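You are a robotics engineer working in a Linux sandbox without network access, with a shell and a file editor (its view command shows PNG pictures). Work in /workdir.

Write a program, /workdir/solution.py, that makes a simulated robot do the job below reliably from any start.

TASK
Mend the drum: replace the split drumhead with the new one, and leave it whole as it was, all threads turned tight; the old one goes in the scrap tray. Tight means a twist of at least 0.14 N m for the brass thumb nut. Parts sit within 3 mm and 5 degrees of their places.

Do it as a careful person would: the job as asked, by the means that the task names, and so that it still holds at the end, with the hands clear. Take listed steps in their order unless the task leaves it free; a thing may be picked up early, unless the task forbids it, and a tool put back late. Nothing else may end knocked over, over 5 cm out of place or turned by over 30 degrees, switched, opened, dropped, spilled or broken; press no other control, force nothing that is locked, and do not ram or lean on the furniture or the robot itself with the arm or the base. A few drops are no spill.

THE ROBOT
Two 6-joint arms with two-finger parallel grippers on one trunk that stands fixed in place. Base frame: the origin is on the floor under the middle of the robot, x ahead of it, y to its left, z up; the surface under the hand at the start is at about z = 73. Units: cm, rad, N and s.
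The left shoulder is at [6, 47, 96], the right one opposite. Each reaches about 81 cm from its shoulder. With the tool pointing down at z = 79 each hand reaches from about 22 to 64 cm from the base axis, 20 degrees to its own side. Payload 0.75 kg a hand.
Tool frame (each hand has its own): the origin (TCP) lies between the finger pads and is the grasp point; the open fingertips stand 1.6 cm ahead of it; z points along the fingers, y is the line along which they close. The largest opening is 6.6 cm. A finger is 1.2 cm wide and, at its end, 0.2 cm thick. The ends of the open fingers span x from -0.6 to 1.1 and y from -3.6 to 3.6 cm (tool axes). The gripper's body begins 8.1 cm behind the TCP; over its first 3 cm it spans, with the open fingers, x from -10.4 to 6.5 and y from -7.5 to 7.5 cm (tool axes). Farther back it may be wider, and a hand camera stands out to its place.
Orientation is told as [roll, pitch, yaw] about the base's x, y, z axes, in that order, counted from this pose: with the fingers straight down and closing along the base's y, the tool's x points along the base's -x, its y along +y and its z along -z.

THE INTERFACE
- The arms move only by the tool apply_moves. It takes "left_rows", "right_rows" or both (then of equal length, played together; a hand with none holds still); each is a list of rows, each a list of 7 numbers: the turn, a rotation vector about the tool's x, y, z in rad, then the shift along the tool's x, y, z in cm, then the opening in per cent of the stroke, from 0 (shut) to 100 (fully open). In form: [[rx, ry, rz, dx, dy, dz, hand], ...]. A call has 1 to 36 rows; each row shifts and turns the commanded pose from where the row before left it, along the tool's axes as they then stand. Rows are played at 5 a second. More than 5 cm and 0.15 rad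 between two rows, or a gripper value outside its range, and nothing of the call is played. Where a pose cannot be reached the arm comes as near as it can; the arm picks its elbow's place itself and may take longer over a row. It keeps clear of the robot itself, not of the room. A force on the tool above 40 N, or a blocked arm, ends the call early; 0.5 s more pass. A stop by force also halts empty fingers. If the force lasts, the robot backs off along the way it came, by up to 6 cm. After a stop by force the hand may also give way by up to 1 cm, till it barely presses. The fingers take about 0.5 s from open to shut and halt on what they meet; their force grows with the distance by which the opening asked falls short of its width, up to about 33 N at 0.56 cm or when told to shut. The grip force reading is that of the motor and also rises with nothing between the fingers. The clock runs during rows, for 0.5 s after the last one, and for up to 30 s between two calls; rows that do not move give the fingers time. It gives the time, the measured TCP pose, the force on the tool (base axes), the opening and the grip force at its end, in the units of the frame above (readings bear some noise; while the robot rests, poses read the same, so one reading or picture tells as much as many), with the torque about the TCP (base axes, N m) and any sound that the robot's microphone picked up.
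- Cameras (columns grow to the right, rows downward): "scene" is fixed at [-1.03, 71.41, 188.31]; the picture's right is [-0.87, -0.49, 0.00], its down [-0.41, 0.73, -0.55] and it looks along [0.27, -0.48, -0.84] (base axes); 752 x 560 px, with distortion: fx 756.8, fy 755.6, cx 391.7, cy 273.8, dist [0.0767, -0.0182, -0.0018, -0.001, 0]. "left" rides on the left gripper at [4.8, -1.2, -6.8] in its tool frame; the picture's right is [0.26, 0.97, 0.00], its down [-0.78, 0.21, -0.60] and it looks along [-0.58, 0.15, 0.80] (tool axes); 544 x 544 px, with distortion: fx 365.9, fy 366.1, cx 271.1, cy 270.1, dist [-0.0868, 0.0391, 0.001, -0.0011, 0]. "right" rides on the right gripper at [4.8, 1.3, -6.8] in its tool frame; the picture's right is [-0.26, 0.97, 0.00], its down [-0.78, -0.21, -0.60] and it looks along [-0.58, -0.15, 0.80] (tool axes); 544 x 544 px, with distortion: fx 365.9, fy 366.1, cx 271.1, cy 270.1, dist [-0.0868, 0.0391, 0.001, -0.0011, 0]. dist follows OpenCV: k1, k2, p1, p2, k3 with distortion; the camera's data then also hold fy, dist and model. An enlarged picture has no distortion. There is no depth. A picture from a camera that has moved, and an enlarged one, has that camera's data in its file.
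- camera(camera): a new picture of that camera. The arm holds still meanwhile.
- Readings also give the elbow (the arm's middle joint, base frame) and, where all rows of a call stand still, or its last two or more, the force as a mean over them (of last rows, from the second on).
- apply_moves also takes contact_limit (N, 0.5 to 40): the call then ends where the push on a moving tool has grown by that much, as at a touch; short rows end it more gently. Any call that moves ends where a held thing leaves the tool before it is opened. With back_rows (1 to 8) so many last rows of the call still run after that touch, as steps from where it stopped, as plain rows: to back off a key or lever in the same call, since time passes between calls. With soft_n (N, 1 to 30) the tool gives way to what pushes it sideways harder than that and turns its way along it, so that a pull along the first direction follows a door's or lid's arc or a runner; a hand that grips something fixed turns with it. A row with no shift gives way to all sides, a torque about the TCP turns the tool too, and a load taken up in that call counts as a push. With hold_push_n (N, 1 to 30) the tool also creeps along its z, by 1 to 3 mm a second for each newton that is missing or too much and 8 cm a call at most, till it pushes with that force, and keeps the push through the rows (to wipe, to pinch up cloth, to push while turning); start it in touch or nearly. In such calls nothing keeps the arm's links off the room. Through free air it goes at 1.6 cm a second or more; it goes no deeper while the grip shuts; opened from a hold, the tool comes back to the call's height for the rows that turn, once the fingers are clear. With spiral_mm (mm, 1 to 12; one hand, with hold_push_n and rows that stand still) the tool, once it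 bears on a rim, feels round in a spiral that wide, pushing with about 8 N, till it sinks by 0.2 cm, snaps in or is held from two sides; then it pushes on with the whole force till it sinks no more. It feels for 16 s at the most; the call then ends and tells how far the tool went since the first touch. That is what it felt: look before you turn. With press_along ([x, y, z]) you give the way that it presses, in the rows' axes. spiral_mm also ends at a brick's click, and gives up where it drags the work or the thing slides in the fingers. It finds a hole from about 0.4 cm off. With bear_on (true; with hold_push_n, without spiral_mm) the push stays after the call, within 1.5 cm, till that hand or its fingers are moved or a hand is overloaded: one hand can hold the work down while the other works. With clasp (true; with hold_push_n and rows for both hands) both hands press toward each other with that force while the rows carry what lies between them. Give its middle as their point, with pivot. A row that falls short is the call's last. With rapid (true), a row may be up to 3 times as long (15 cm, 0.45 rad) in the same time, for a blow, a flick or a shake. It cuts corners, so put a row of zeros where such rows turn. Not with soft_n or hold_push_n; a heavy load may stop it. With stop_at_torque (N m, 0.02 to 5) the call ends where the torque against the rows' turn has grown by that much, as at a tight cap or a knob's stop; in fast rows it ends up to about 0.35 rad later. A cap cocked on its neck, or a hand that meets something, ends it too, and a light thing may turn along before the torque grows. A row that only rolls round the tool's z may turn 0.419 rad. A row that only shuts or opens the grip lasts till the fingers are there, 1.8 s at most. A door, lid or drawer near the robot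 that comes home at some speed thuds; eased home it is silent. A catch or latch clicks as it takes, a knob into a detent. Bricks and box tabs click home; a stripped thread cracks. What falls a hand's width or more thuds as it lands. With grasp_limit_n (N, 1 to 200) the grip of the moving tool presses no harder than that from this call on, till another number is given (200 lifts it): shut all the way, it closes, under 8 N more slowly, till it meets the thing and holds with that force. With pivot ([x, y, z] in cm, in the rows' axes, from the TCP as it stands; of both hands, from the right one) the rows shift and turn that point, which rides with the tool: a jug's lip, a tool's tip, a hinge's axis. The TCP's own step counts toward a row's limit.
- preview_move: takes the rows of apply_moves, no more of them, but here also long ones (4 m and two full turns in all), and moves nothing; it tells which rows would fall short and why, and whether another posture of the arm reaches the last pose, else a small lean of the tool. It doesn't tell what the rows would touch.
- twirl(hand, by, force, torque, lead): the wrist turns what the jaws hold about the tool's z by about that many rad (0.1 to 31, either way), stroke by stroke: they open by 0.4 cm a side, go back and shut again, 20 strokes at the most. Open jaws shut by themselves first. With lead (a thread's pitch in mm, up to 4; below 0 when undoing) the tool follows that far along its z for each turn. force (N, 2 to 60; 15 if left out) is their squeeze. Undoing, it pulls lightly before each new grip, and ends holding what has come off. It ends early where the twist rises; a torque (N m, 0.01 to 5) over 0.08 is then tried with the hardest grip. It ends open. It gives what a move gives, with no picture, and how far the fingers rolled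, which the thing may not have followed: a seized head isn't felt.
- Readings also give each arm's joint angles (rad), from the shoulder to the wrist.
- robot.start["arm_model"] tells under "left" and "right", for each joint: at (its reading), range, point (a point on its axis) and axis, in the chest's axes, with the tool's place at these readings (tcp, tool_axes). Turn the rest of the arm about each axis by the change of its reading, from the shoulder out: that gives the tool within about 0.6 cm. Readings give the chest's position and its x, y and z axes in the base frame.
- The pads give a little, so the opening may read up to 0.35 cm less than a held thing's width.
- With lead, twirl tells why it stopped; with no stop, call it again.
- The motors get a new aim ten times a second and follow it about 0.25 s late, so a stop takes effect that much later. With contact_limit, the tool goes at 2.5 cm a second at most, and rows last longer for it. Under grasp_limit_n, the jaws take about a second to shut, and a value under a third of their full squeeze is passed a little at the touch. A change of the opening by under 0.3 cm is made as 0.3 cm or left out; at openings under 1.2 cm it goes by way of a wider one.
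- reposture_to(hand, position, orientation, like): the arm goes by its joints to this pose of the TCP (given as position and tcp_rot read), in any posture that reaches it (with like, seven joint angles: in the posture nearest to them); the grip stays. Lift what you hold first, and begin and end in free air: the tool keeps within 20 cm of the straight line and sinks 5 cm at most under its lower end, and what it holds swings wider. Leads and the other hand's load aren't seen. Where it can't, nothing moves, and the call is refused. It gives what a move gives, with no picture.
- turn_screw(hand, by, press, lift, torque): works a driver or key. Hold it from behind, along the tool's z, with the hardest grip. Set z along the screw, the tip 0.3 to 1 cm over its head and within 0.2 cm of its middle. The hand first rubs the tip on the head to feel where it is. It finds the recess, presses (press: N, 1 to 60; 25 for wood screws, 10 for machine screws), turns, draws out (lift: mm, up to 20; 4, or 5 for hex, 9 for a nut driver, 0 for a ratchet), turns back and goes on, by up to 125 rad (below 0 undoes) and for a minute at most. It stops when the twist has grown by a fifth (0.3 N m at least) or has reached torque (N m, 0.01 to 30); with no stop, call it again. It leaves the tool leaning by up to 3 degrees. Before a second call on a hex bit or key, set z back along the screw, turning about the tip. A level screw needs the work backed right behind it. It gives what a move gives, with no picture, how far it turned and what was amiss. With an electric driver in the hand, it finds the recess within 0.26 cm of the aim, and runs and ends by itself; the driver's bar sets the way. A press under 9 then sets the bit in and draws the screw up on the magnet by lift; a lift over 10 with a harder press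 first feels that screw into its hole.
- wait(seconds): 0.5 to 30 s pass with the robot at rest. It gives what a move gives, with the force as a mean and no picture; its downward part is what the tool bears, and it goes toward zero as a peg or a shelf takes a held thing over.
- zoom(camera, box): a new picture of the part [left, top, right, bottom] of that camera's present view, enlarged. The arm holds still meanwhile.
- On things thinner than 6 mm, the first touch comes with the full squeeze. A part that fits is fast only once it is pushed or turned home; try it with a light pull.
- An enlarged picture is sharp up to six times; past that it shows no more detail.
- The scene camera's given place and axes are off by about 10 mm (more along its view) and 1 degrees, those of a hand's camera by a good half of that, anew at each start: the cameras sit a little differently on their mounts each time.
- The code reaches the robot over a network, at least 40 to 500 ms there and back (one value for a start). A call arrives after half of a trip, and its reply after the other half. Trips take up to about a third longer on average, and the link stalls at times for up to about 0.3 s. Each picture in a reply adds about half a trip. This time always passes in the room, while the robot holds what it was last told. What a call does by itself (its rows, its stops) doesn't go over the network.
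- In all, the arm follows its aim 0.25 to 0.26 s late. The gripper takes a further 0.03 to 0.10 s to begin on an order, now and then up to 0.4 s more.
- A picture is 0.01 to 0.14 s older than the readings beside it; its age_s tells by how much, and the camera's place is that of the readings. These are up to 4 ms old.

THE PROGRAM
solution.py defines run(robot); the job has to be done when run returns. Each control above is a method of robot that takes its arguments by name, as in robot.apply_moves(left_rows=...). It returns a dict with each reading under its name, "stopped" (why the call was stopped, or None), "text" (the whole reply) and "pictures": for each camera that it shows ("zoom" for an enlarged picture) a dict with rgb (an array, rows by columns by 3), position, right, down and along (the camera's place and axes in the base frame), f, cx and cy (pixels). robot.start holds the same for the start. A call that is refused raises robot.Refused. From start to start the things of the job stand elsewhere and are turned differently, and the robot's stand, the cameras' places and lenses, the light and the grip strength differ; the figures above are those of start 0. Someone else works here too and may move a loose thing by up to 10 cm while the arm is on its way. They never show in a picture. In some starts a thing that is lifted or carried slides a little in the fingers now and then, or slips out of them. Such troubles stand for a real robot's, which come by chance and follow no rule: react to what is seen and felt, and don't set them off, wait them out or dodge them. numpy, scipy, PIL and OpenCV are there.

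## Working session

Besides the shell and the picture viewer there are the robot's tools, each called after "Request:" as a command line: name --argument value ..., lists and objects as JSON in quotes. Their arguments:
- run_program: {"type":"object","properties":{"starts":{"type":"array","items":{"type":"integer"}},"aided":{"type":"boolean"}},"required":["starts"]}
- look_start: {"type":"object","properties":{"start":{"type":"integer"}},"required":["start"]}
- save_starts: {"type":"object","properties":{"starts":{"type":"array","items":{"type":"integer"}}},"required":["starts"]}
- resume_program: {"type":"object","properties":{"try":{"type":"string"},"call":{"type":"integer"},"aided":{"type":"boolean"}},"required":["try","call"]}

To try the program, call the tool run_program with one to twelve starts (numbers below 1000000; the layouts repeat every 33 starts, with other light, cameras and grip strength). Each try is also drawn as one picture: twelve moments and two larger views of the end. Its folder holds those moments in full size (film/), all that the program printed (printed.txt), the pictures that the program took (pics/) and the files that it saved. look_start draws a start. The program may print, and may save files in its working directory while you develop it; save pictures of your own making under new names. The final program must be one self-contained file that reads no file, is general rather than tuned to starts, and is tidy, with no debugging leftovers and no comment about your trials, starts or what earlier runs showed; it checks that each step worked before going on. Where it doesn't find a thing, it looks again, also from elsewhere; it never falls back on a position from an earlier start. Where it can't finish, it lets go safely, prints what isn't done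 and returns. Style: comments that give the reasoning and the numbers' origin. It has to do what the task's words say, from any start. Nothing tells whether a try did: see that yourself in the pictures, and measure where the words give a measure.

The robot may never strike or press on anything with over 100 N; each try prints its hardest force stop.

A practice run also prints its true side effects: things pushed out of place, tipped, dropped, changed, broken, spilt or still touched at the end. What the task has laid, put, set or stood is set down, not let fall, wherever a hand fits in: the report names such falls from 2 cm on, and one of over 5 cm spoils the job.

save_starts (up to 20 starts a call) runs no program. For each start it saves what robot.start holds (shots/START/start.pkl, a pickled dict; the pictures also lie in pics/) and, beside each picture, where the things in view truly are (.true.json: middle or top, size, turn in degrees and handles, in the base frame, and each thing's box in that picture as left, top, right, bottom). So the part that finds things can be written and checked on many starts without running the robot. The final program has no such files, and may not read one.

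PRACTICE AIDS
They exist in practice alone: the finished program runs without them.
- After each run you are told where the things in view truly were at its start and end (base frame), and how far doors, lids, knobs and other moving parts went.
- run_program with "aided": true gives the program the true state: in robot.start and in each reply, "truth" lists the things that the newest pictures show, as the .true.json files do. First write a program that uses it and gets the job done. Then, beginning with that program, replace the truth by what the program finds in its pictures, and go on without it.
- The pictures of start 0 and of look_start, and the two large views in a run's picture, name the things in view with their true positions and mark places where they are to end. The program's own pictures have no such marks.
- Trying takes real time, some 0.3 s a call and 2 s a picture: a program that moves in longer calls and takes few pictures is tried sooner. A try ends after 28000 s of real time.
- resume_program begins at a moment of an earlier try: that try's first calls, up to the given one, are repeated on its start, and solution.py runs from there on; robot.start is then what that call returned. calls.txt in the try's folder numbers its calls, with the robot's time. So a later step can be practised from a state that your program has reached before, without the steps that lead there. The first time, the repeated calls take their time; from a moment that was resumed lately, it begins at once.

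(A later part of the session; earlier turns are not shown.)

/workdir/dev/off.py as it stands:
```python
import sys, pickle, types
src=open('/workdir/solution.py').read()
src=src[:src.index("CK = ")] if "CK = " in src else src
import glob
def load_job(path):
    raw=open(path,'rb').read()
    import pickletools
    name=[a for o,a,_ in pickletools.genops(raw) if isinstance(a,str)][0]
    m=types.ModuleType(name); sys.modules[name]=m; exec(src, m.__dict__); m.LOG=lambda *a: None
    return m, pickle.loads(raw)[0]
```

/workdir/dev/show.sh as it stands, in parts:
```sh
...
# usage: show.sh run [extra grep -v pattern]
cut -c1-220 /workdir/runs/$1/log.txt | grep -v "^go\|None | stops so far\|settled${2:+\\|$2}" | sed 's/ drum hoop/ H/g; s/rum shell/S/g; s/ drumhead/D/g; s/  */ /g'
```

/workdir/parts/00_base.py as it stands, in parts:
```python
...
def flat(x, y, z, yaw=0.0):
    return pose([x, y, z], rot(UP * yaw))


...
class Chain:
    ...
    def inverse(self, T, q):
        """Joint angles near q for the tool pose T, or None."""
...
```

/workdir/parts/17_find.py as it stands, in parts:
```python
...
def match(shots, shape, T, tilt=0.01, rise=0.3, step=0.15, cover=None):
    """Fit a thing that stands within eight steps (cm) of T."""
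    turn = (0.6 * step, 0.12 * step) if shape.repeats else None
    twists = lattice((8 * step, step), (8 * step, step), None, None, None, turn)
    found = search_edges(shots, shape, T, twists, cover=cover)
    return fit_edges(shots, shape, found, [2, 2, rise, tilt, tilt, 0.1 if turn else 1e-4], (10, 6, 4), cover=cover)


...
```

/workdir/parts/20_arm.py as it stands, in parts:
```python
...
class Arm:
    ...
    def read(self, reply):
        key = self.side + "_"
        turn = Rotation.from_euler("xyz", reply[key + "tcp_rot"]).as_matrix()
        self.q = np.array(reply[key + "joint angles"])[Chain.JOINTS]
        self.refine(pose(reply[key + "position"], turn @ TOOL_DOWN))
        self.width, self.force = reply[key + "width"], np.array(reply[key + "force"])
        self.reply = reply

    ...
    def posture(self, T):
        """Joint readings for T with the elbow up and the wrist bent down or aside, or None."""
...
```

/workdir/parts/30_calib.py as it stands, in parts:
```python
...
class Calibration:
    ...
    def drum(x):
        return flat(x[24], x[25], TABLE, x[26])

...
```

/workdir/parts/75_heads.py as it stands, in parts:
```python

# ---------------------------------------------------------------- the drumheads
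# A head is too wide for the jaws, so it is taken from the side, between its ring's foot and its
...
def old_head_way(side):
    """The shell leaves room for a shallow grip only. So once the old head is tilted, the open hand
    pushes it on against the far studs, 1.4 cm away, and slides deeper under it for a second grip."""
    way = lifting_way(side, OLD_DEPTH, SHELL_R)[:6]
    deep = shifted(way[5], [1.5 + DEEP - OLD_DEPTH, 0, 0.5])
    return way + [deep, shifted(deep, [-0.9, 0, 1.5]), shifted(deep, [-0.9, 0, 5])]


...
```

```bash
cd /workdir && for s in 59 64; do echo "=== $s"; awk '/######## put the nuts back/{p=1} /######## tighten/{p=0} p' runs/063_start$s/log.txt | grep "^run\|####\|give" | sed 's/drum hoop/H/; s/rum shell/S/; s/drumhead/D/' | cut -c1-170 | head -64; done
```

```text
=== 59
######## put the nuts back 1281.6
#### nut on 1 right 1283.6
run 0.6 0.598 False 5.76 0.03 2.06 [50.0, -21.4, 79.9] y82.0 t0 S [41.0, -26.6, 76.2] y-120.0 t0 ; H [41.0, -26.7, 78.9] y-120.0 t0
run 0.507 0.504 False 5.78 0.08 2.06 [50.1, -21.4, 79.9] y113.0 t0 S [41.0, -26.6, 76.2] y-120.0 t0 ; H [41.1, -26.6, 78.9] y-120.0 t0
run 0.412 0.41 False 5.78 0.01 2.06 [50.0, -21.3, 79.8] y144.0 t0 S [41.0, -26.5, 76.2] y-120.0 t0 ; H [41.1, -26.6, 79.0] y-120.0 t0
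run 0.318 0.314 False 5.78 0.02 2.07 [49.9, -21.2, 79.7] y176.0 t0 S [40.9, -26.5, 76.2] y-119.0 t0 ; H [41.0, -26.6, 78.9] y-119.0 t0
run 0.222 0.223 False 5.79 0.0 2.07 [49.8, -21.2, 79.6] y-154.0 t0 S [40.9, -26.5, 76.2] y-119.0 t0 ; H [41.0, -26.6, 78.9] y-119.0 t0
run 0.13 0.133 False 3.92 -0.02 2.07 [49.8, -21.1, 79.6] y-18.0 t0 S [40.9, -26.5, 76.2] y-119.0 t0 ; H [41.0, -26.5, 79.0] y-119.0 t0
#### nut on 0 right 1458.5
run 0.6 0.596 False 5.79 -0.04 2.06 [48.9, -33.1, 79.9] y70.0 t0 S [40.4, -27.1, 76.2] y-125.0 t0 ; H [40.5, -27.1, 78.9] y-125.0 t0
run 0.504 0.503 False 5.79 -0.04 2.06 [49.0, -33.1, 79.9] y102.0 t0 S [40.5, -27.1, 76.2] y-125.0 t0 ; H [40.6, -27.2, 79.0] y-125.0 t0
run 0.411 0.425 False 5.8 -0.02 2.07 [49.0, -33.1, 79.7] y132.0 t0 S [40.5, -27.1, 76.2] y-125.0 t0 ; H [40.6, -27.2, 78.9] y-125.0 t0
run 0.332 0.346 False 5.78 0.05 2.06 [48.9, -33.2, 79.7] y162.0 t0 S [40.4, -27.1, 76.2] y-126.0 t0 ; H [40.5, -27.2, 79.0] y-126.0 t0
run 0.254 0.264 False 5.8 0.05 2.06 [48.8, -33.1, 79.7] y-168.0 t0 S [40.4, -27.1, 76.2] y-126.0 t0 ; H [40.5, -27.2, 79.0] y-126.0 t0
run 0.172 0.186 False 5.79 0.05 2.07 [48.7, -33.2, 79.5] y-138.0 t0 S [40.3, -27.1, 76.2] y-126.0 t0 ; H [40.4, -27.1, 79.0] y-126.0 t0
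run 0.094 0.105 False 2.21 0.06 2.07 [48.7, -33.2, 79.4] y97.0 t0 S [40.3, -27.1, 76.2] y-126.0 t0 ; H [40.4, -27.1, 79.2] y-126.0 t2
#### nut on 2 right 1671.6
run 0.6 0.591 False 5.78 0.1 2.06 [45.7, -9.5, 80.0] y70.0 t0 S [45.1, -19.9, 76.2] y-124.0 t0 ; H [45.2, -20.0, 79.2] y-124.0 t2
run 0.499 0.493 False 5.79 -0.04 2.06 [45.7, -9.5, 79.9] y100.0 t0 S [45.0, -19.9, 76.2] y-124.0 t0 ; H [45.1, -20.0, 79.2] y-124.0 t2
run 0.401 0.397 False 5.79 0.02 2.06 [45.8, -9.5, 79.9] y129.0 t0 S [45.0, -19.8, 76.2] y-124.0 t0 ; H [45.2, -19.9, 79.2] y-124.0 t2
run 0.305 0.296 True 4.61 -0.15 2.06 [45.6, -9.5, 79.8] y-133.0 t0 S [44.9, -19.9, 76.2] y-124.0 t0 ; H [45.1, -20.0, 79.1] y-124.0 t1
run 0.222 0.219 True 0.12 -0.02 2.08 [45.6, -9.5, 79.8] y-142.0 t0 S [44.9, -19.9, 76.2] y-124.0 t0 ; H [45.0, -20.0, 79.1] y-124.0 t1
run 0.217 0.211 True 1.14 -0.12 2.07 [45.5, -9.6, 79.7] y156.0 t0 S [44.9, -19.9, 76.2] y-124.0 t0 ; H [45.0, -20.0, 79.1] y-124.0 t1
run 0.193 0.195 True 0.21 -0.04 2.07 [45.5, -9.5, 79.7] y149.0 t0 S [44.9, -19.9, 76.2] y-123.0 t0 ; H [45.0, -19.9, 79.1] y-123.0 t1
run 0.191 0.185 True 0.93 -0.09 2.07 [45.5, -9.5, 79.7] y110.0 t0 S [44.9, -19.9, 76.2] y-124.0 t0 ; H [45.0, -19.9, 79.1] y-123.0 t1
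#### nut on 3 right 1869.2
!! give up 3 3.08
#### nut on 3 right 1953.8
run 0.553 0.539 False 5.78 0.03 2.06 [39.9, -15.7, 80.0] y65.0 t0 S [48.5, -21.5, 76.2] y-124.0 t0 ; H [48.7, -21.6, 79.1] y-124.0 t1
run 0.447 0.432 False 5.8 -0.05 2.07 [39.9, -15.6, 79.9] y96.0 t0 S [48.5, -21.5, 76.2] y-124.0 t0 ; H [48.6, -21.5, 79.1] y-124.0 t1
run 0.34 0.323 True 4.51 -0.06 2.06 [39.8, -15.7, 79.8] y-156.0 t0 S [48.4, -21.5, 76.2] y-124.0 t0 ; H [48.6, -21.5, 79.1] y-124.0 t1
run 0.252 0.236 True 0.17 -0.12 2.07 [39.8, -15.6, 79.8] y-149.0 t0 S [48.4, -21.5, 76.2] y-125.0 t0 ; H [48.5, -21.5, 79.1] y-125.0 t1
run 0.234 0.231 True 0.82 -0.13 2.08 [39.8, -15.5, 79.8] y172.0 t0 S [48.4, -21.5, 76.2] y-125.0 t0 ; H [48.5, -21.5, 79.1] y-125.0 t1
run 0.218 0.215 True 1.5 -0.11 2.08 [39.7, -15.5, 79.8] y136.0 t0 S [48.2, -21.4, 76.2] y-125.0 t0 ; H [48.3, -21.5, 79.1] y-125.0 t1
run 0.191 0.197 True 1.15 -0.13 2.08 [39.7, -15.3, 79.8] y126.0 t0 S [48.1, -21.4, 76.2] y-126.0 t0 ; H [48.3, -21.5, 79.1] y-126.0 t1
run 0.179 0.185 True 0.22 -0.07 2.11 [39.8, -15.1, 79.8] y124.0 t0 S [48.0, -21.5, 76.2] y-128.0 t0 ; H [48.2, -21.5, 79.1] y-128.0 t1
run 0.182 0.192 True 0.83 -0.09 2.08 [39.7, -15.1, 79.8] y89.0 t0 S [48.0, -21.5, 76.2] y-128.0 t0 ; H [48.1, -21.5, 79.1] y-128.0 t1
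run 0.179 0.184 True 0.94 -0.11 2.11 [39.7, -15.0, 79.8] y87.0 t0 S [47.9, -21.5, 76.2] y-129.0 t0 ; H [48.0, -21.6, 79.1] y-129.0 t1
#### nut on 5 right 2118.2
run 0.6 0.589 False 5.8 0.03 2.06 [46.1, -31.8, 80.0] y47.0 t0 S [47.8, -21.6, 76.2] y-129.0 t0 ; H [47.9, -21.6, 79.1] y-129.0 t1
run 0.497 0.491 False 5.79 -0.03 2.06 [46.1, -31.8, 79.9] y76.0 t0 S [47.8, -21.6, 76.2] y-129.0 t0 ; H [47.9, -21.6, 79.1] y-129.0 t1
run 0.399 0.401 False 5.79 0.01 2.07 [46.0, -31.7, 79.8] y106.0 t0 S [47.8, -21.5, 76.2] y-130.0 t0 ; H [47.9, -21.5, 79.1] y-130.0 t1
run 0.309 0.306 False 5.78 -0.03 2.06 [45.9, -31.4, 79.8] y136.0 t0 S [47.7, -21.2, 76.2] y-130.0 t0 ; H [47.9, -21.3, 79.1] y-130.0 t1
run 0.214 0.208 False 5.8 0.09 2.08 [45.7, -31.4, 79.6] y165.0 t0 S [47.7, -21.2, 76.2] y-131.0 t0 ; H [47.8, -21.3, 79.1] y-131.0 t1
run 0.116 0.113 False 2.71 -0.06 2.08 [45.5, -31.4, 79.6] y11.0 t0 S [47.6, -21.2, 76.2] y-132.0 t0 ; H [47.7, -21.3, 79.1] y-132.0 t1
#### nut on 4 right 2265.3
run 0.6 0.622 False 5.77 0.03 2.06 [37.7, -24.6, 80.0] y62.0 t0 S [47.5, -21.3, 76.2] y-131.0 t0 ; H [47.6, -21.3, 79.1] y-131.0 t1
run 0.53 0.529 False 5.81 0.08 2.06 [37.7, -24.6, 80.0] y90.0 t0 S [47.5, -21.3, 76.2] y-132.0 t0 ; H [47.7, -21.4, 79.1] y-132.0 t1
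run 0.437 0.442 False 5.77 0.0 2.06 [37.6, -24.4, 79.8] y122.0 t0 S [47.5, -21.3, 76.2] y-132.0 t0 ; H [47.6, -21.3, 79.1] y-132.0 t1
run 0.35 0.352 False 5.78 0.09 2.06 [37.6, -24.4, 79.7] y152.0 t0 S [47.5, -21.3, 76.2] y-133.0 t0 ; H [47.6, -21.3, 79.1] y-133.0 t1
run 0.26 0.26 True 1.75 0.03 0.0 [37.3, -22.7, 79.7] y136.0 t0 S [47.6, -20.7, 76.2] y-139.0 t0 ; H [47.7, -20.8, 79.1] y-139.0 t1
!! give up 4 0.0
#### nut on 4 right 2409.5
run 0.232 0.232 True 2.72 -0.05 0.0 [37.7, -20.8, 79.7] y110.0 t0 S [48.1, -20.1, 76.2] y-146.0 t0 ; H [48.2, -20.2, 79.1] y-146.0 t1
!! give up 4 0.0
#### nut on 4 right 2443.7
run 0.189 0.176 True 1.1 -0.14 2.08 [37.6, -20.8, 79.7] y95.0 t0 S [48.0, -20.1, 76.2] y-146.0 t0 ; H [48.1, -20.2, 79.1] y-146.0 t1
=== 64
######## put the nuts back 960.5
#### nut on 0 right 961.4
run 0.6 0.588 False 5.78 0.01 2.08 [47.3, -14.5, 79.9] y42.0 t0 S [41.9, -5.6, 76.2] y-149.0 t0 ; H [42.0, -5.6, 78.9] y-149.0 t0
run 0.496 0.49 False 5.79 0.02 2.06 [47.3, -14.4, 79.9] y70.0 t0 S [41.9, -5.6, 76.2] y-148.0 t0 ; H [42.0, -5.5, 79.0] y-148.0 t0
run 0.398 0.39 False 5.8 0.08 2.06 [47.2, -14.4, 79.8] y99.0 t0 S [41.8, -5.5, 76.2] y-149.0 t0 ; H [41.9, -5.5, 79.0] y-149.0 t0
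run 0.298 0.286 False 5.78 0.05 2.06 [47.2, -14.3, 79.8] y129.0 t0 S [41.8, -5.5, 76.2] y-149.0 t0 ; H [41.9, -5.4, 79.0] y-149.0 t0
run 0.194 0.179 False 5.78 0.11 2.06 [47.1, -14.3, 79.6] y158.0 t0 S [41.8, -5.4, 76.2] y-149.0 t0 ; H [41.8, -5.3, 78.9] y-149.0 t0
#### nut on 4 right 1088.0
run 0.6 0.565 False 5.78 0.06 2.06 [31.1, -5.3, 80.0] y148.0 t0 S [41.5, -5.1, 76.2] y-149.0 t0 ; H [41.6, -5.0, 78.9] y-149.0 t0
run 0.473 0.46 False 5.79 0.02 2.06 [31.0, -5.3, 80.0] y176.0 t0 S [41.4, -5.1, 76.2] y-149.0 t1 ; H [41.5, -5.0, 79.0] y-149.0 t1
run 0.368 0.35 False 5.78 -0.04 2.08 [30.9, -5.3, 79.8] y-154.0 t0 S [41.3, -5.1, 76.2] y-149.0 t0 ; H [41.4, -5.1, 78.9] y-149.0 t0
run 0.258 0.238 False 5.79 0.01 2.06 [30.8, -5.2, 79.7] y-124.0 t0 S [41.2, -5.1, 76.2] y-149.0 t0 ; H [41.3, -5.0, 79.0] y-149.0 t0
run 0.146 0.127 False 3.55 0.05 2.08 [30.7, -5.5, 79.7] y34.0 t0 S [41.1, -5.2, 76.2] y-148.0 t0 ; H [41.2, -5.2, 79.0] y-148.0 t0
#### nut on 5 right 1207.4
run 0.6 0.616 False 5.77 0.06 2.06 [35.7, -14.1, 79.9] y47.0 t0 S [41.2, -5.2, 76.2] y-152.0 t0 ; H [41.3, -5.2, 78.9] y-151.0 t0
run 0.524 0.52 False 5.79 -0.03 2.06 [35.6, -14.2, 79.9] y76.0 t0 S [41.1, -5.4, 76.2] y-152.0 t0 ; H [41.2, -5.3, 79.0] y-152.0 t0
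run 0.428 0.435 False 5.77 0.1 2.06 [35.6, -14.2, 79.8] y107.0 t0 S [41.1, -5.4, 76.2] y-152.0 t0 ; H [41.2, -5.3, 79.0] y-152.0 t0
run 0.343 0.355 False 5.81 -0.04 2.06 [35.6, -14.2, 79.7] y135.0 t0 S [41.1, -5.4, 76.2] y-152.0 t0 ; H [41.2, -5.3, 78.9] y-152.0 t0
run 0.263 0.288 False 5.8 -0.04 2.06 [35.5, -14.2, 79.6] y164.0 t0 S [41.0, -5.4, 76.2] y-152.0 t0 ; H [41.1, -5.3, 78.9] y-152.0 t0
run 0.196 0.207 False 5.79 0.05 2.06 [35.5, -14.3, 79.5] y-165.0 t0 S [41.0, -5.4, 76.2] y-152.0 t0 ; H [41.1, -5.4, 79.0] y-152.0 t0
run 0.115 0.108 False 2.41 0.08 2.08 [35.1, -14.3, 79.5] y59.0 t0 S [40.8, -5.6, 76.2] y-153.0 t0 ; H [40.9, -5.5, 79.1] y-153.0 t1
#### nut on 1 left 1378.8
run 0.6 0.592 False 5.79 0.07 2.06 [40.4, 7.0, 79.9] y132.0 t0 S [42.1, -3.3, 76.2] y-51.0 t0 ; H [42.2, -3.4, 79.1] y-51.0 t1
run 0.5 0.488 False 5.8 -0.02 2.06 [40.2, 6.9, 79.9] y161.0 t0 S [42.0, -3.4, 76.2] y-50.0 t0 ; H [42.0, -3.5, 79.1] y-50.0 t1
run 0.395 0.386 False 5.8 -0.04 2.06 [39.9, 6.8, 79.8] y-170.0 t0 S [41.8, -3.4, 76.2] y-49.0 t0 ; H [41.9, -3.5, 79.1] y-49.0 t1
run 0.294 0.281 True 2.84 -0.14 2.06 [39.4, 6.6, 79.7] y29.0 t0 S [41.7, -3.5, 76.2] y-47.0 t0 ; H [41.8, -3.6, 79.1] y-47.0 t1
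run 0.235 0.222 True 0.53 -0.1 2.03 [39.3, 7.1, 79.7] y15.0 t0 S [41.4, -3.1, 76.2] y-48.0 t0 ; H [41.5, -3.2, 79.1] y-48.0 t1
!! give up 1 3.11
#### nut on 1 left 1520.2
run 0.214 0.201 True 0.27 -0.11 2.06 [41.2, 6.2, 79.7] y-4.0 t0 S [42.2, -4.2, 76.2] y-54.0 t0 ; H [42.2, -4.3, 79.1] y-54.0 t1
run 0.196 0.192 True 2.54 0.02 0.0 [43.0, 5.8, 79.7] y-23.0 t0 S [42.5, -4.6, 76.2] y-63.0 t0 ; H [42.5, -4.7, 79.1] y-63.0 t1
!! give up 1 0.0
#### nut on 2 left 1572.9
run 0.6 0.582 False 5.76 -0.03 2.1 [33.5, 1.3, 80.0] y161.0 t0 S [42.0, -4.7, 76.2] y-65.0 t0 ; H [42.0, -4.8, 79.1] y-65.0 t1
run 0.491 0.47 False 5.79 0.04 2.09 [33.5, 1.4, 79.9] y-171.0 t0 S [42.0, -4.7, 76.2] y-66.0 t0 ; H [42.0, -4.8, 79.1] y-66.0 t1
run 0.378 0.36 True 5.48 -0.06 2.06 [33.7, 1.6, 79.8] y-126.0 t0 S [42.1, -4.6, 76.2] y-66.0 t0 ; H [42.1, -4.7, 79.1] y-66.0 t1
run 0.272 0.242 True 0.95 -0.15 2.06 [33.6, 1.7, 79.8] y-170.0 t0 S [41.9, -4.5, 76.2] y-67.0 t0 ; H [42.0, -4.6, 79.1] y-67.0 t1
run 0.227 0.2 True 0.9 -0.23 2.08 [33.7, 2.0, 79.8] y163.0 t0 S [41.9, -4.4, 76.2] y-68.0 t0 ; H [42.0, -4.5, 79.1] y-68.0 t1
run 0.186 0.18 True 0.11 -0.11 2.08 [33.7, 2.2, 79.8] y177.0 t0 S [41.8, -4.3, 76.2] y-68.0 t0 ; H [41.8, -4.4, 79.1] y-68.0 t1
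run 0.178 0.175 True 0.31 -0.15 2.08 [33.7, 2.2, 79.8] y166.0 t0 S [41.8, -4.3, 76.2] y-68.0 t0 ; H [41.8, -4.4, 79.1] y-68.0 t1
run 0.17 0.17 True 0.11 -0.09 2.08 [33.7, 2.2, 79.8] y178.0 t0 S [41.8, -4.3, 76.2] y-68.0 t0 ; H [41.9, -4.4, 79.1] y-68.0 t1
#### nut on 3 right 1720.7
run 0.6 0.587 False 5.78 0.09 2.06 [32.9, -8.8, 80.0] y118.0 t0 S [42.0, -3.9, 76.2] y-62.0 t0 ; H [42.1, -4.0, 79.1] y-62.0 t1
run 0.495 0.49 False 5.79 0.0 2.06 [32.8, -8.8, 79.9] y146.0 t0 S [42.0, -3.9, 76.2] y-62.0 t0 ; H [42.0, -4.0, 79.1] y-62.0 t1
run 0.398 0.392 False 5.78 0.02 2.06 [32.4, -8.7, 79.8] y175.0 t0 S [41.6, -3.9, 76.2] y-63.0 t0 ; H [41.7, -4.1, 79.1] y-63.0 t1
run 0.3 0.296 False 5.78 0.09 2.06 [32.0, -8.5, 79.7] y-155.0 t0 S [41.4, -3.9, 76.2] y-64.0 t0 ; H [41.4, -4.0, 79.1] y-64.0 t1
run 0.204 0.196 True 2.61 -0.12 2.06 [31.8, -8.8, 79.7] y57.0 t0 S [41.1, -4.2, 76.2] y-63.0 t0 ; H [41.1, -4.3, 79.0] y-64.0 t1
```

```bash
cd /workdir && cat > /tmp/st.py <<'E'
import re,glob,numpy as np,math
rows=[]
for f in sorted(glob.glob('runs/05[78]_start*/log.txt')+glob.glob('runs/063_start*/log.txt')):
    L=open(f).read().split('\n'); k=None; D={}; phase=None
    for l in L:
        m=re.match(r'#### (nut on|tighten) (\d) (\w+)',l)
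        if m: phase,k=m[1],int(m[2]); D.setdefault(k,dict(run=[],seat=[],bad=False,side=m[3],order=len(D))); continue
        if k is None: continue
        if l.startswith('run '):
            p=l.split(); D[k]['run'].append((float(p[2]),p[3]=='True',float(p[4])))
        elif re.match(r'seat (True|False)',l):
            p=l.split(); D[k]['seat'].append((float(p[2]),p[1]=='True',float(p[3])))
        elif l.startswith('!! give') : D[k]['bad']=True
    if not D or any(not d['seat'] for d in D.values()): continue
    tilt=any(s for d in D.values() for _,s,_ in d['run'])
    out=[]
    for k,d in D.items():
        if d['bad'] or not d['run']: out.append('   --   '); continue
        r=sum(x[2] for x in d['run'])*0.1/2/math.pi; s=sum(x[2] for x in d['seat'])*0.1/2/math.pi
        g=[x[0] for x in d['run']]; c=np.cumsum([0]+[x[2] for x in d['run']])[:-1]*0.1/2/math.pi
        out.append('%.2f+%.2f'%(r,s))
        if not tilt: rows.append((r+s,s,g[0],(g+c)[-1],np.mean(g+c),np.mean((g+c)[1:3]), d['seat'][0][0]))
    print(f[5:16],'TILT' if tilt else '    ',' '.join(out))
R=np.array(rows); print(len(R)); print('total',R[:,0].mean(),R[:,0].std(),np.percentile(R[:,0],[0,5,50,95,100])); print('left gap',R[:,1].mean(),R[:,1].std(),np.percentile(R[:,1],[0,5,50,95,100]))
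for i,n in ((2,'first'),(3,'last'),(4,'mean'),(5,'2-3')): e=R[:,i]-R[:,0]; print(n,e.mean().round(3),e.std().round(3),np.percentile(e,[0,5,95,100]).round(3))
e=R[:,6]-R[:,1]; print('seatgauge',e.mean(),e.std())
E
python3 /tmp/st.py
```

```text
Traceback (most recent call last):
  File "/tmp/st.py", line 10, in <module>
    p=l.split(); D[k]['run'].append((float(p[2]),p[3]=='True',float(p[4])))
                                     ~~~~~^^^^^^
ValueError: could not convert string to float: 'False'
```

```bash
cd /workdir && sed -i "s#glob.glob('runs/05\[78\]_start#glob.glob('runs/058_start#" /tmp/st.py && python3 /tmp/st.py
```

```text
058_start47      0.42+0.12 0.46+0.09 0.49+0.04 0.45+0.13 0.50+0.08 0.52+0.04
058_start48      0.49+0.08 0.46+0.04 0.46+0.11 0.46+0.08 0.55+0.03 0.50+0.07
058_start50 TILT 0.46+0.09 0.50+0.09 0.41+0.16 0.58+0.00 0.53+0.02    --   
058_start51      0.52+0.03 0.53+0.01 0.50+0.07 0.44+0.15 0.54+0.01 0.48+0.09
058_start52      0.46+0.06 0.45+0.09 0.46+0.14 0.46+0.06 0.48+0.09 0.54+0.03
058_start53      0.46+0.00 0.39+0.18 0.48+0.09 0.49+0.04 0.51+0.02 0.49+0.11
058_start54      0.50+0.09    --    0.43+0.12 0.54+0.03    --    0.50+0.05
058_start55      0.46+0.09 0.49+0.03    --    0.50+0.04    --    0.42+0.17
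058_start56 TILT 0.49+0.05 0.51+0.02    --    0.41+0.16 0.43+0.10    --   
063_start57      0.41+0.12 0.45+0.07 0.50+0.08 0.39+0.11 0.45+0.07 0.44+0.13
063_start58         --    0.52+0.03 0.44+0.14    --    0.46+0.12    --   
063_start59 TILT 0.52+0.00 0.59+0.00 0.39+0.06    --    0.50+0.04    --   
063_start60      0.51+0.02    --    0.50+0.03 0.46+0.10 0.46+0.05 0.40+0.15
063_start61      0.49+0.03    --    0.42+0.16    --    0.46+0.13 0.51+0.07
063_start62      0.46+0.12 0.46+0.07 0.46+0.04    --       --    0.37+0.17
063_start64 TILT 0.46+0.03 0.42+0.13 0.59+0.00    --    0.31+0.04 0.41+0.07
063_start65      0.43+0.11 0.41+0.14 0.46+0.06 0.49+0.10 0.40+0.19 0.55+0.03
063_start66      0.41+0.10 0.48+0.06 0.50+0.08 0.46+0.12 0.60+0.01 0.46+0.05
063_start67 TILT 0.51+0.03 0.50+0.07 0.59+0.00 0.39+0.03 0.35+0.10 0.43+0.07
063_start68 TILT 0.55+0.01 0.52+0.01 0.54+0.05 0.46+0.09 0.46+0.12 0.56+0.02
72
total 0.5530015336553562 0.029383316785140414 [0.46170849 0.50738596 0.5506761  0.59418906 0.60717611]
left gap 0.08122649359520537 0.04632965269681943 [0.00063662 0.0148412  0.07790634 0.16439114 0.19416903]
first 0.031 0.032 [-0.049 -0.018  0.076  0.127]
last -0.008 0.048 [-0.123 -0.094  0.056  0.087]
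mean 0.011 0.039 [-0.078 -0.058  0.06   0.108]
2-3 0.015 0.038 [-0.079 -0.054  0.067  0.115]
seatgauge -0.005962604706316481 0.045469734969418696
```

```bash
cd /workdir && awk '/######## tighten/{p=1} p' runs/063_start57/log.txt | grep "jerk\|^seat\|####\|along" | cut -c1-120 | head -42; cat > /tmp/t63.py <<'E'
exec(open('/workdir/dev/off.py').read())
import numpy as np, glob
m, job = load_job(sorted(glob.glob('/workdir/runs/063_start63/ck*.pkl'))[-1])
arm=job.arms[0]
fr=m.flat(37.9,-20.4,73,-1.622)
print(job.drum.at)
fr=m.flat(*job.drum.at,-1.622)
q=arm.posture(fr@m.old_head_way(1)[0])
for T in m.old_head_way(1):
    q2=arm.chain.inverse(fr@T,q+arm.offset); print((fr@T)[:3,3].round(1), None if q2 is None else (q2-arm.offset).round(2))
print(arm.chain.limits.T)
E
python3 /tmp/t63.py
```

```text
######## tighten the nuts 1860.7
#### tighten 1 left 1861.7
seat False 0.073 5.79 2.11 rel 73.0 shell -83.0
seat True -0.014 2.16 2.08 rel -44.0 shell -81.0
  jerk -2.756 0.25 2.03 rel -46.0 shell -81.0
  jerk -2.584 0.32 2.03 rel -54.0 shell -81.0
  jerk -2.384 0.2 2.05 rel -55.0 shell -90.0
along True 0.17
#### tighten 3 left 1911.2
seat True 0.072 4.02 2.08 rel -157.0 shell -91.0
  jerk -2.743 0.19 2.08 rel -165.0 shell -92.0
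  jerk -2.561 0.14 2.08 rel -176.0 shell -92.0
  jerk -2.381 0.18 2.08 rel 174.0 shell -92.0
  jerk -2.211 0.23 2.08 rel 165.0 shell -93.0
  jerk -2.025 0.2 2.08 rel 155.0 shell -93.0
  jerk -1.842 0.19 2.08 rel 145.0 shell -93.0
  jerk -1.669 0.19 2.08 rel 135.0 shell -93.0
along False 0.08
#### tighten 3 left 1944.1
seat True 0.009 0.09 2.08 rel 130.0 shell -94.0
  jerk -2.748 0.18 2.03 rel 125.0 shell -94.0
  jerk -2.569 0.08 2.03 rel 115.0 shell -94.0
  jerk -2.391 0.23 2.03 rel 106.0 shell -94.0
  jerk -2.209 0.22 2.03 rel 96.0 shell -94.0
  jerk -2.032 0.21 2.03 rel 87.0 shell -95.0
along True 0.03
#### tighten 2 left 1968.0
seat True 0.091 4.96 2.11 rel -38.0 shell -96.0
  jerk -2.739 0.19 2.05 rel -42.0 shell -96.0
  jerk -2.557 0.19 2.03 rel -50.0 shell -96.0
  jerk -2.387 0.3 2.03 rel -58.0 shell -96.0
  jerk -2.21 0.33 2.05 rel -65.0 shell -97.0
  jerk -2.022 0.24 2.05 rel -71.0 shell -100.0
along True 0.07
#### tighten 4 left 2003.5
seat False 0.086 5.79 2.08 rel 138.0 shell -100.0
seat True 0.004 1.13 2.08 rel 76.0 shell -102.0
  jerk -2.764 0.07 2.03 rel 70.0 shell -103.0
  jerk -2.586 0.15 2.03 rel 61.0 shell -103.0
  jerk -2.404 0.15 2.03 rel 51.0 shell -103.0
  jerk -2.224 0.19 2.03 rel 42.0 shell -104.0
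  jerk -2.046 0.15 2.03 rel 32.0 shell -104.0
[ 38.674 -20.454  73.   ]
[38.9 -8.5 84.7] [0.87 0.83 1.3  1.23 0.67 2.95]
[38.9 -8.5 78.7] [0.87 0.96 1.28 1.37 0.65 2.78]
[ 38.7 -12.   78.7] [0.92 1.04 1.1  1.25 0.63 2.95]
[ 38.7 -11.9  79.8] [0.92 1.01 1.11 1.2  0.64 3.  ]
[ 38.7 -12.   80.8] [0.9  1.   1.17 1.47 0.67 2.75]
[ 38.7 -12.2  81.6] [0.89 1.04 1.21 1.83 0.79 2.41]
[ 38.6 -14.5  82.1] [0.91 1.08 1.09 1.77 0.74 2.51]
[ 38.7 -13.6  83.6] [0.9  1.03 1.15 1.77 0.75 2.5 ]
[ 38.7 -13.6  87.1] [0.9  0.95 1.18 1.71 0.74 2.58]
[[-3.054 -1.815  0.035 -3.054 -1.833 -3.054]
 [ 3.054  1.222  3.107  3.054  2.199  3.054]]
```

```bash
cd /workdir && cat > /tmp/st2.py <<'E'
import re,glob,numpy as np,math
W=lambda a:(a+180)%360-180
allA=[];allF=[]
for f in sorted(glob.glob('runs/058_start*/log.txt')+glob.glob('runs/063_start*/log.txt')):
    L=open(f).read().split('\n'); prev=None; A=[];F=[];M=[]; ends=[]; last=None
    for l in L:
        m=re.match(r'\s*(jerk|seat (?:True|False)) (\S+) (\S+) (\S+) rel (\S+) shell (\S+)',l)
        if m:
            rel,sh=float(m[5]),float(m[6])
            if m[1]=='jerk' and prev:
                d=-W(sh-prev[1]); n=-W(rel-prev[0]); t=float(m[3])
                (A if d>=6 else F if d<=1 else M).append(t); last=d
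            prev=(rel,sh)
        if l.startswith('along True'): ends.append(last)
    if not ends: continue
    allA+=A; allF+=F
    print(f[5:16],'along n=%d %.2f±%.2f'%(len(A),np.mean(A or [0]),np.std(A or [0])),'mixed n=%d %.2f'%(len(M),np.mean(M or [0])),'nut n=%d %.2f max %.2f'%(len(F),np.mean(F or [0]),max(F or [0])),ends)
print(np.percentile(allA,[5,25,50,75,95]),np.percentile(allF,[5,25,50,75,95]))
E
python3 /tmp/st2.py 2>&1 | tail -24; grep -h "break" runs/063_start*/log.txt | awk '{print $2}' | sort -n | awk '{a[NR]=$1} END{print NR, a[1], a[int(NR/4)], a[int(NR/2)], a[int(3*NR/4)], a[int(0.9*NR)], a[NR]}'
```

```text
058_start47 along n=13 0.19±0.06 mixed n=7 0.24 nut n=12 0.24 max 0.33 [5.0, 2.0, 1.0, 2.0, 9.0, 9.0]
058_start48 along n=2 0.26±0.02 mixed n=2 0.23 nut n=17 0.23 max 0.31 [8.0, 1.0, -0.0, -0.0, -0.0, -0.0]
058_start50 along n=3 0.22±0.05 mixed n=8 0.22 nut n=35 0.20 max 0.34 [-0.0, 6.0, 2.0, 1.0, 9.0, -0.0]
058_start51 along n=2 0.29±0.01 mixed n=7 0.27 nut n=13 0.24 max 0.35 [7.0, 1.0, 3.0, 2.0, 1.0, 6.0]
058_start52 along n=2 0.21±0.01 mixed n=5 0.31 nut n=18 0.20 max 0.37 [1.0, -0.0, -0.0, 6.0, 2.0, 6.0]
058_start53 along n=3 0.18±0.07 mixed n=6 0.29 nut n=20 0.21 max 0.34 [1.0, -0.0, 5.0, 7.0, 1.0, 3.0]
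058_start54 along n=6 0.19±0.03 mixed n=4 0.22 nut n=18 0.22 max 0.34 [-0.0, 4.0, 10.0, 1.0, -0.0]
058_start55 along n=9 0.19±0.04 mixed n=3 0.25 nut n=17 0.22 max 0.33 [1.0, -0.0, 9.0, -0.0, 10.0, 1.0]
058_start56 along n=6 0.16±0.04 mixed n=12 0.23 nut n=23 0.21 max 0.36 [1.0, 5.0, 3.0, 8.0, 3.0]
063_start57 along n=2 0.22±0.01 mixed n=1 0.24 nut n=36 0.20 max 0.42 [9.0, 1.0, 3.0, -0.0, -0.0, 10.0]
063_start58 along n=5 0.18±0.02 mixed n=8 0.25 nut n=21 0.20 max 0.30 [1.0, -0.0, 2.0, -0.0, 3.0]
063_start59 along n=5 0.16±0.02 mixed n=5 0.25 nut n=26 0.20 max 0.40 [1.0, -0.0, 3.0, -0.0, 1.0]
063_start60 along n=4 0.15±0.04 mixed n=5 0.28 nut n=27 0.20 max 0.28 [-0.0, 2.0, -0.0, -0.0, -0.0]
063_start61 along n=2 0.20±0.03 mixed n=8 0.28 nut n=17 0.21 max 0.38 [-0.0, 2.0, 1.0, 4.0, 1.0, 1.0]
063_start62 along n=3 0.15±0.01 mixed n=3 0.26 nut n=27 0.20 max 0.33 [-0.0, -0.0, 2.0, -0.0, 1.0]
063_start64 along n=1 0.21±0.00 mixed n=5 0.25 nut n=30 0.19 max 0.28 [-0.0, -0.0, -0.0, 2.0, 2.0, 4.0]
063_start65 along n=3 0.22±0.06 mixed n=7 0.26 nut n=17 0.21 max 0.35 [1.0, 4.0, 1.0, 9.0, 1.0, 2.0]
063_start66 along n=2 0.24±0.01 mixed n=4 0.26 nut n=35 0.19 max 0.39 [-0.0, -0.0, -0.0, 2.0, 1.0, 9.0]
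063_start67 along n=1 0.29±0.00 mixed n=2 0.28 nut n=33 0.22 max 0.36 [1.0, -0.0, 1.0, -0.0, 7.0, 1.0]
063_start68 along n=7 0.18±0.06 mixed n=6 0.23 nut n=15 0.23 max 0.32 [9.0, 1.0, -0.0, 5.0, 1.0]
[0.11 0.16 0.19 0.22 0.29] [0.1  0.16 0.21 0.26 0.33]
72 -0.021 0.004 0.01 0.023 0.036 0.11
```

```bash
cd /workdir && cat > /tmp/st3.py <<'E'
import re,glob,numpy as np,math
W=lambda a:(a+180)%360-180
for f in sorted(glob.glob('runs/063_start*/log.txt'))[:11]:
    L=open(f).read().split('\n'); prev=None; out=[]; cur=[]
    for l in L:
        m=re.match(r'\s*(jerk|seat (?:True|False)) (\S+) (\S+) (\S+) rel (\S+) shell (\S+)',l)
        if m:
            rel,sh=float(m[5]),float(m[6])
            if m[1]=='jerk' and prev:
                cur.append('%d/%d:%d'%(-W(rel-prev[0]),-W(sh-prev[1]),100*float(m[3])))
            prev=(rel,sh)
        if l.startswith('along'): out.append(' '.join(cur)); cur=[]
    if out and f[14:16] in ('58','60','62','66'): print(f[5:16]); print('\n'.join('   '+o for o in out))
E
python3 /tmp/st3.py
```

```text
063_start58
   2/1:19 1/0:23 3/0:28 3/4:15 1/1:26
   9/0:8 10/0:13 9/1:10 10/0:18 11/0:10 9/0:22 10/0:22
   6/0:25 9/0:21 8/0:27
   3/0:27 4/2:37 1/2:30
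   0/0:12 3/0:25 4/4:17 0/10:19 1/9:20 0/10:18 7/4:9
   4/1:26 0/2:21 0/0:20
   3/2:34 1/0:6 1/1:30 2/7:18 2/7:14 0/3:34
063_start60
   9/0:16 9/0:15 6/0:17 9/0:20 9/0:19 10/0:18 10/1:23
   3/1:19 8/1:16 10/0:21 10/0:25 10/0:23
   9/0:20 10/0:16 8/0:21 5/2:32
   4/0:27 10/0:18 11/-1:27 9/0:24
   6/2:30 6/0:28 1/0:16 1/0:27
   8/0:15 9/1:23 4/5:19 2/7:11 1/9:12 0/10:17 1/9:20
   0/0:15 0/2:27 0/2:31 0/1:10 0/0:23
063_start62
   8/1:11 7/0:17 7/0:23 5/4:17 2/8:15 2/8:14 2/8:16
   8/1:5 10/0:14 9/1:12 10/0:19 10/0:17 10/0:16 1/1:11
   3/0:23 9/0:24 10/0:19 9/0:28
   
   6/0:14 9/0:20 9/0:25 10/0:26
   3/2:30 1/0:15 0/0:25 4/2:30
   9/0:20 10/0:22 10/0:17 10/0:30
   3/1:23 0/0:23 5/1:33
063_start66
   2/1:13 7/0:19 7/1:28 5/0:30 1/1:2 0/0:18 0/0:-3
   1/1:24 1/3:28 0/1:7 0/0:20
   9/0:7 10/0:12 9/1:11 9/0:15 10/0:14 10/0:24 11/0:17
   9/0:25 8/1:25 10/0:27
   8/0:28 6/1:30 0/0:14 1/0:39
   
   5/1:26 0/0:14 2/1:28 2/5:17 0/2:25
   7/0:9 9/0:12 9/0:15 9/0:19 9/0:28 8/0:30 8/1:31
   1/0:17 3/4:32 1/6:25 0/9:24
```

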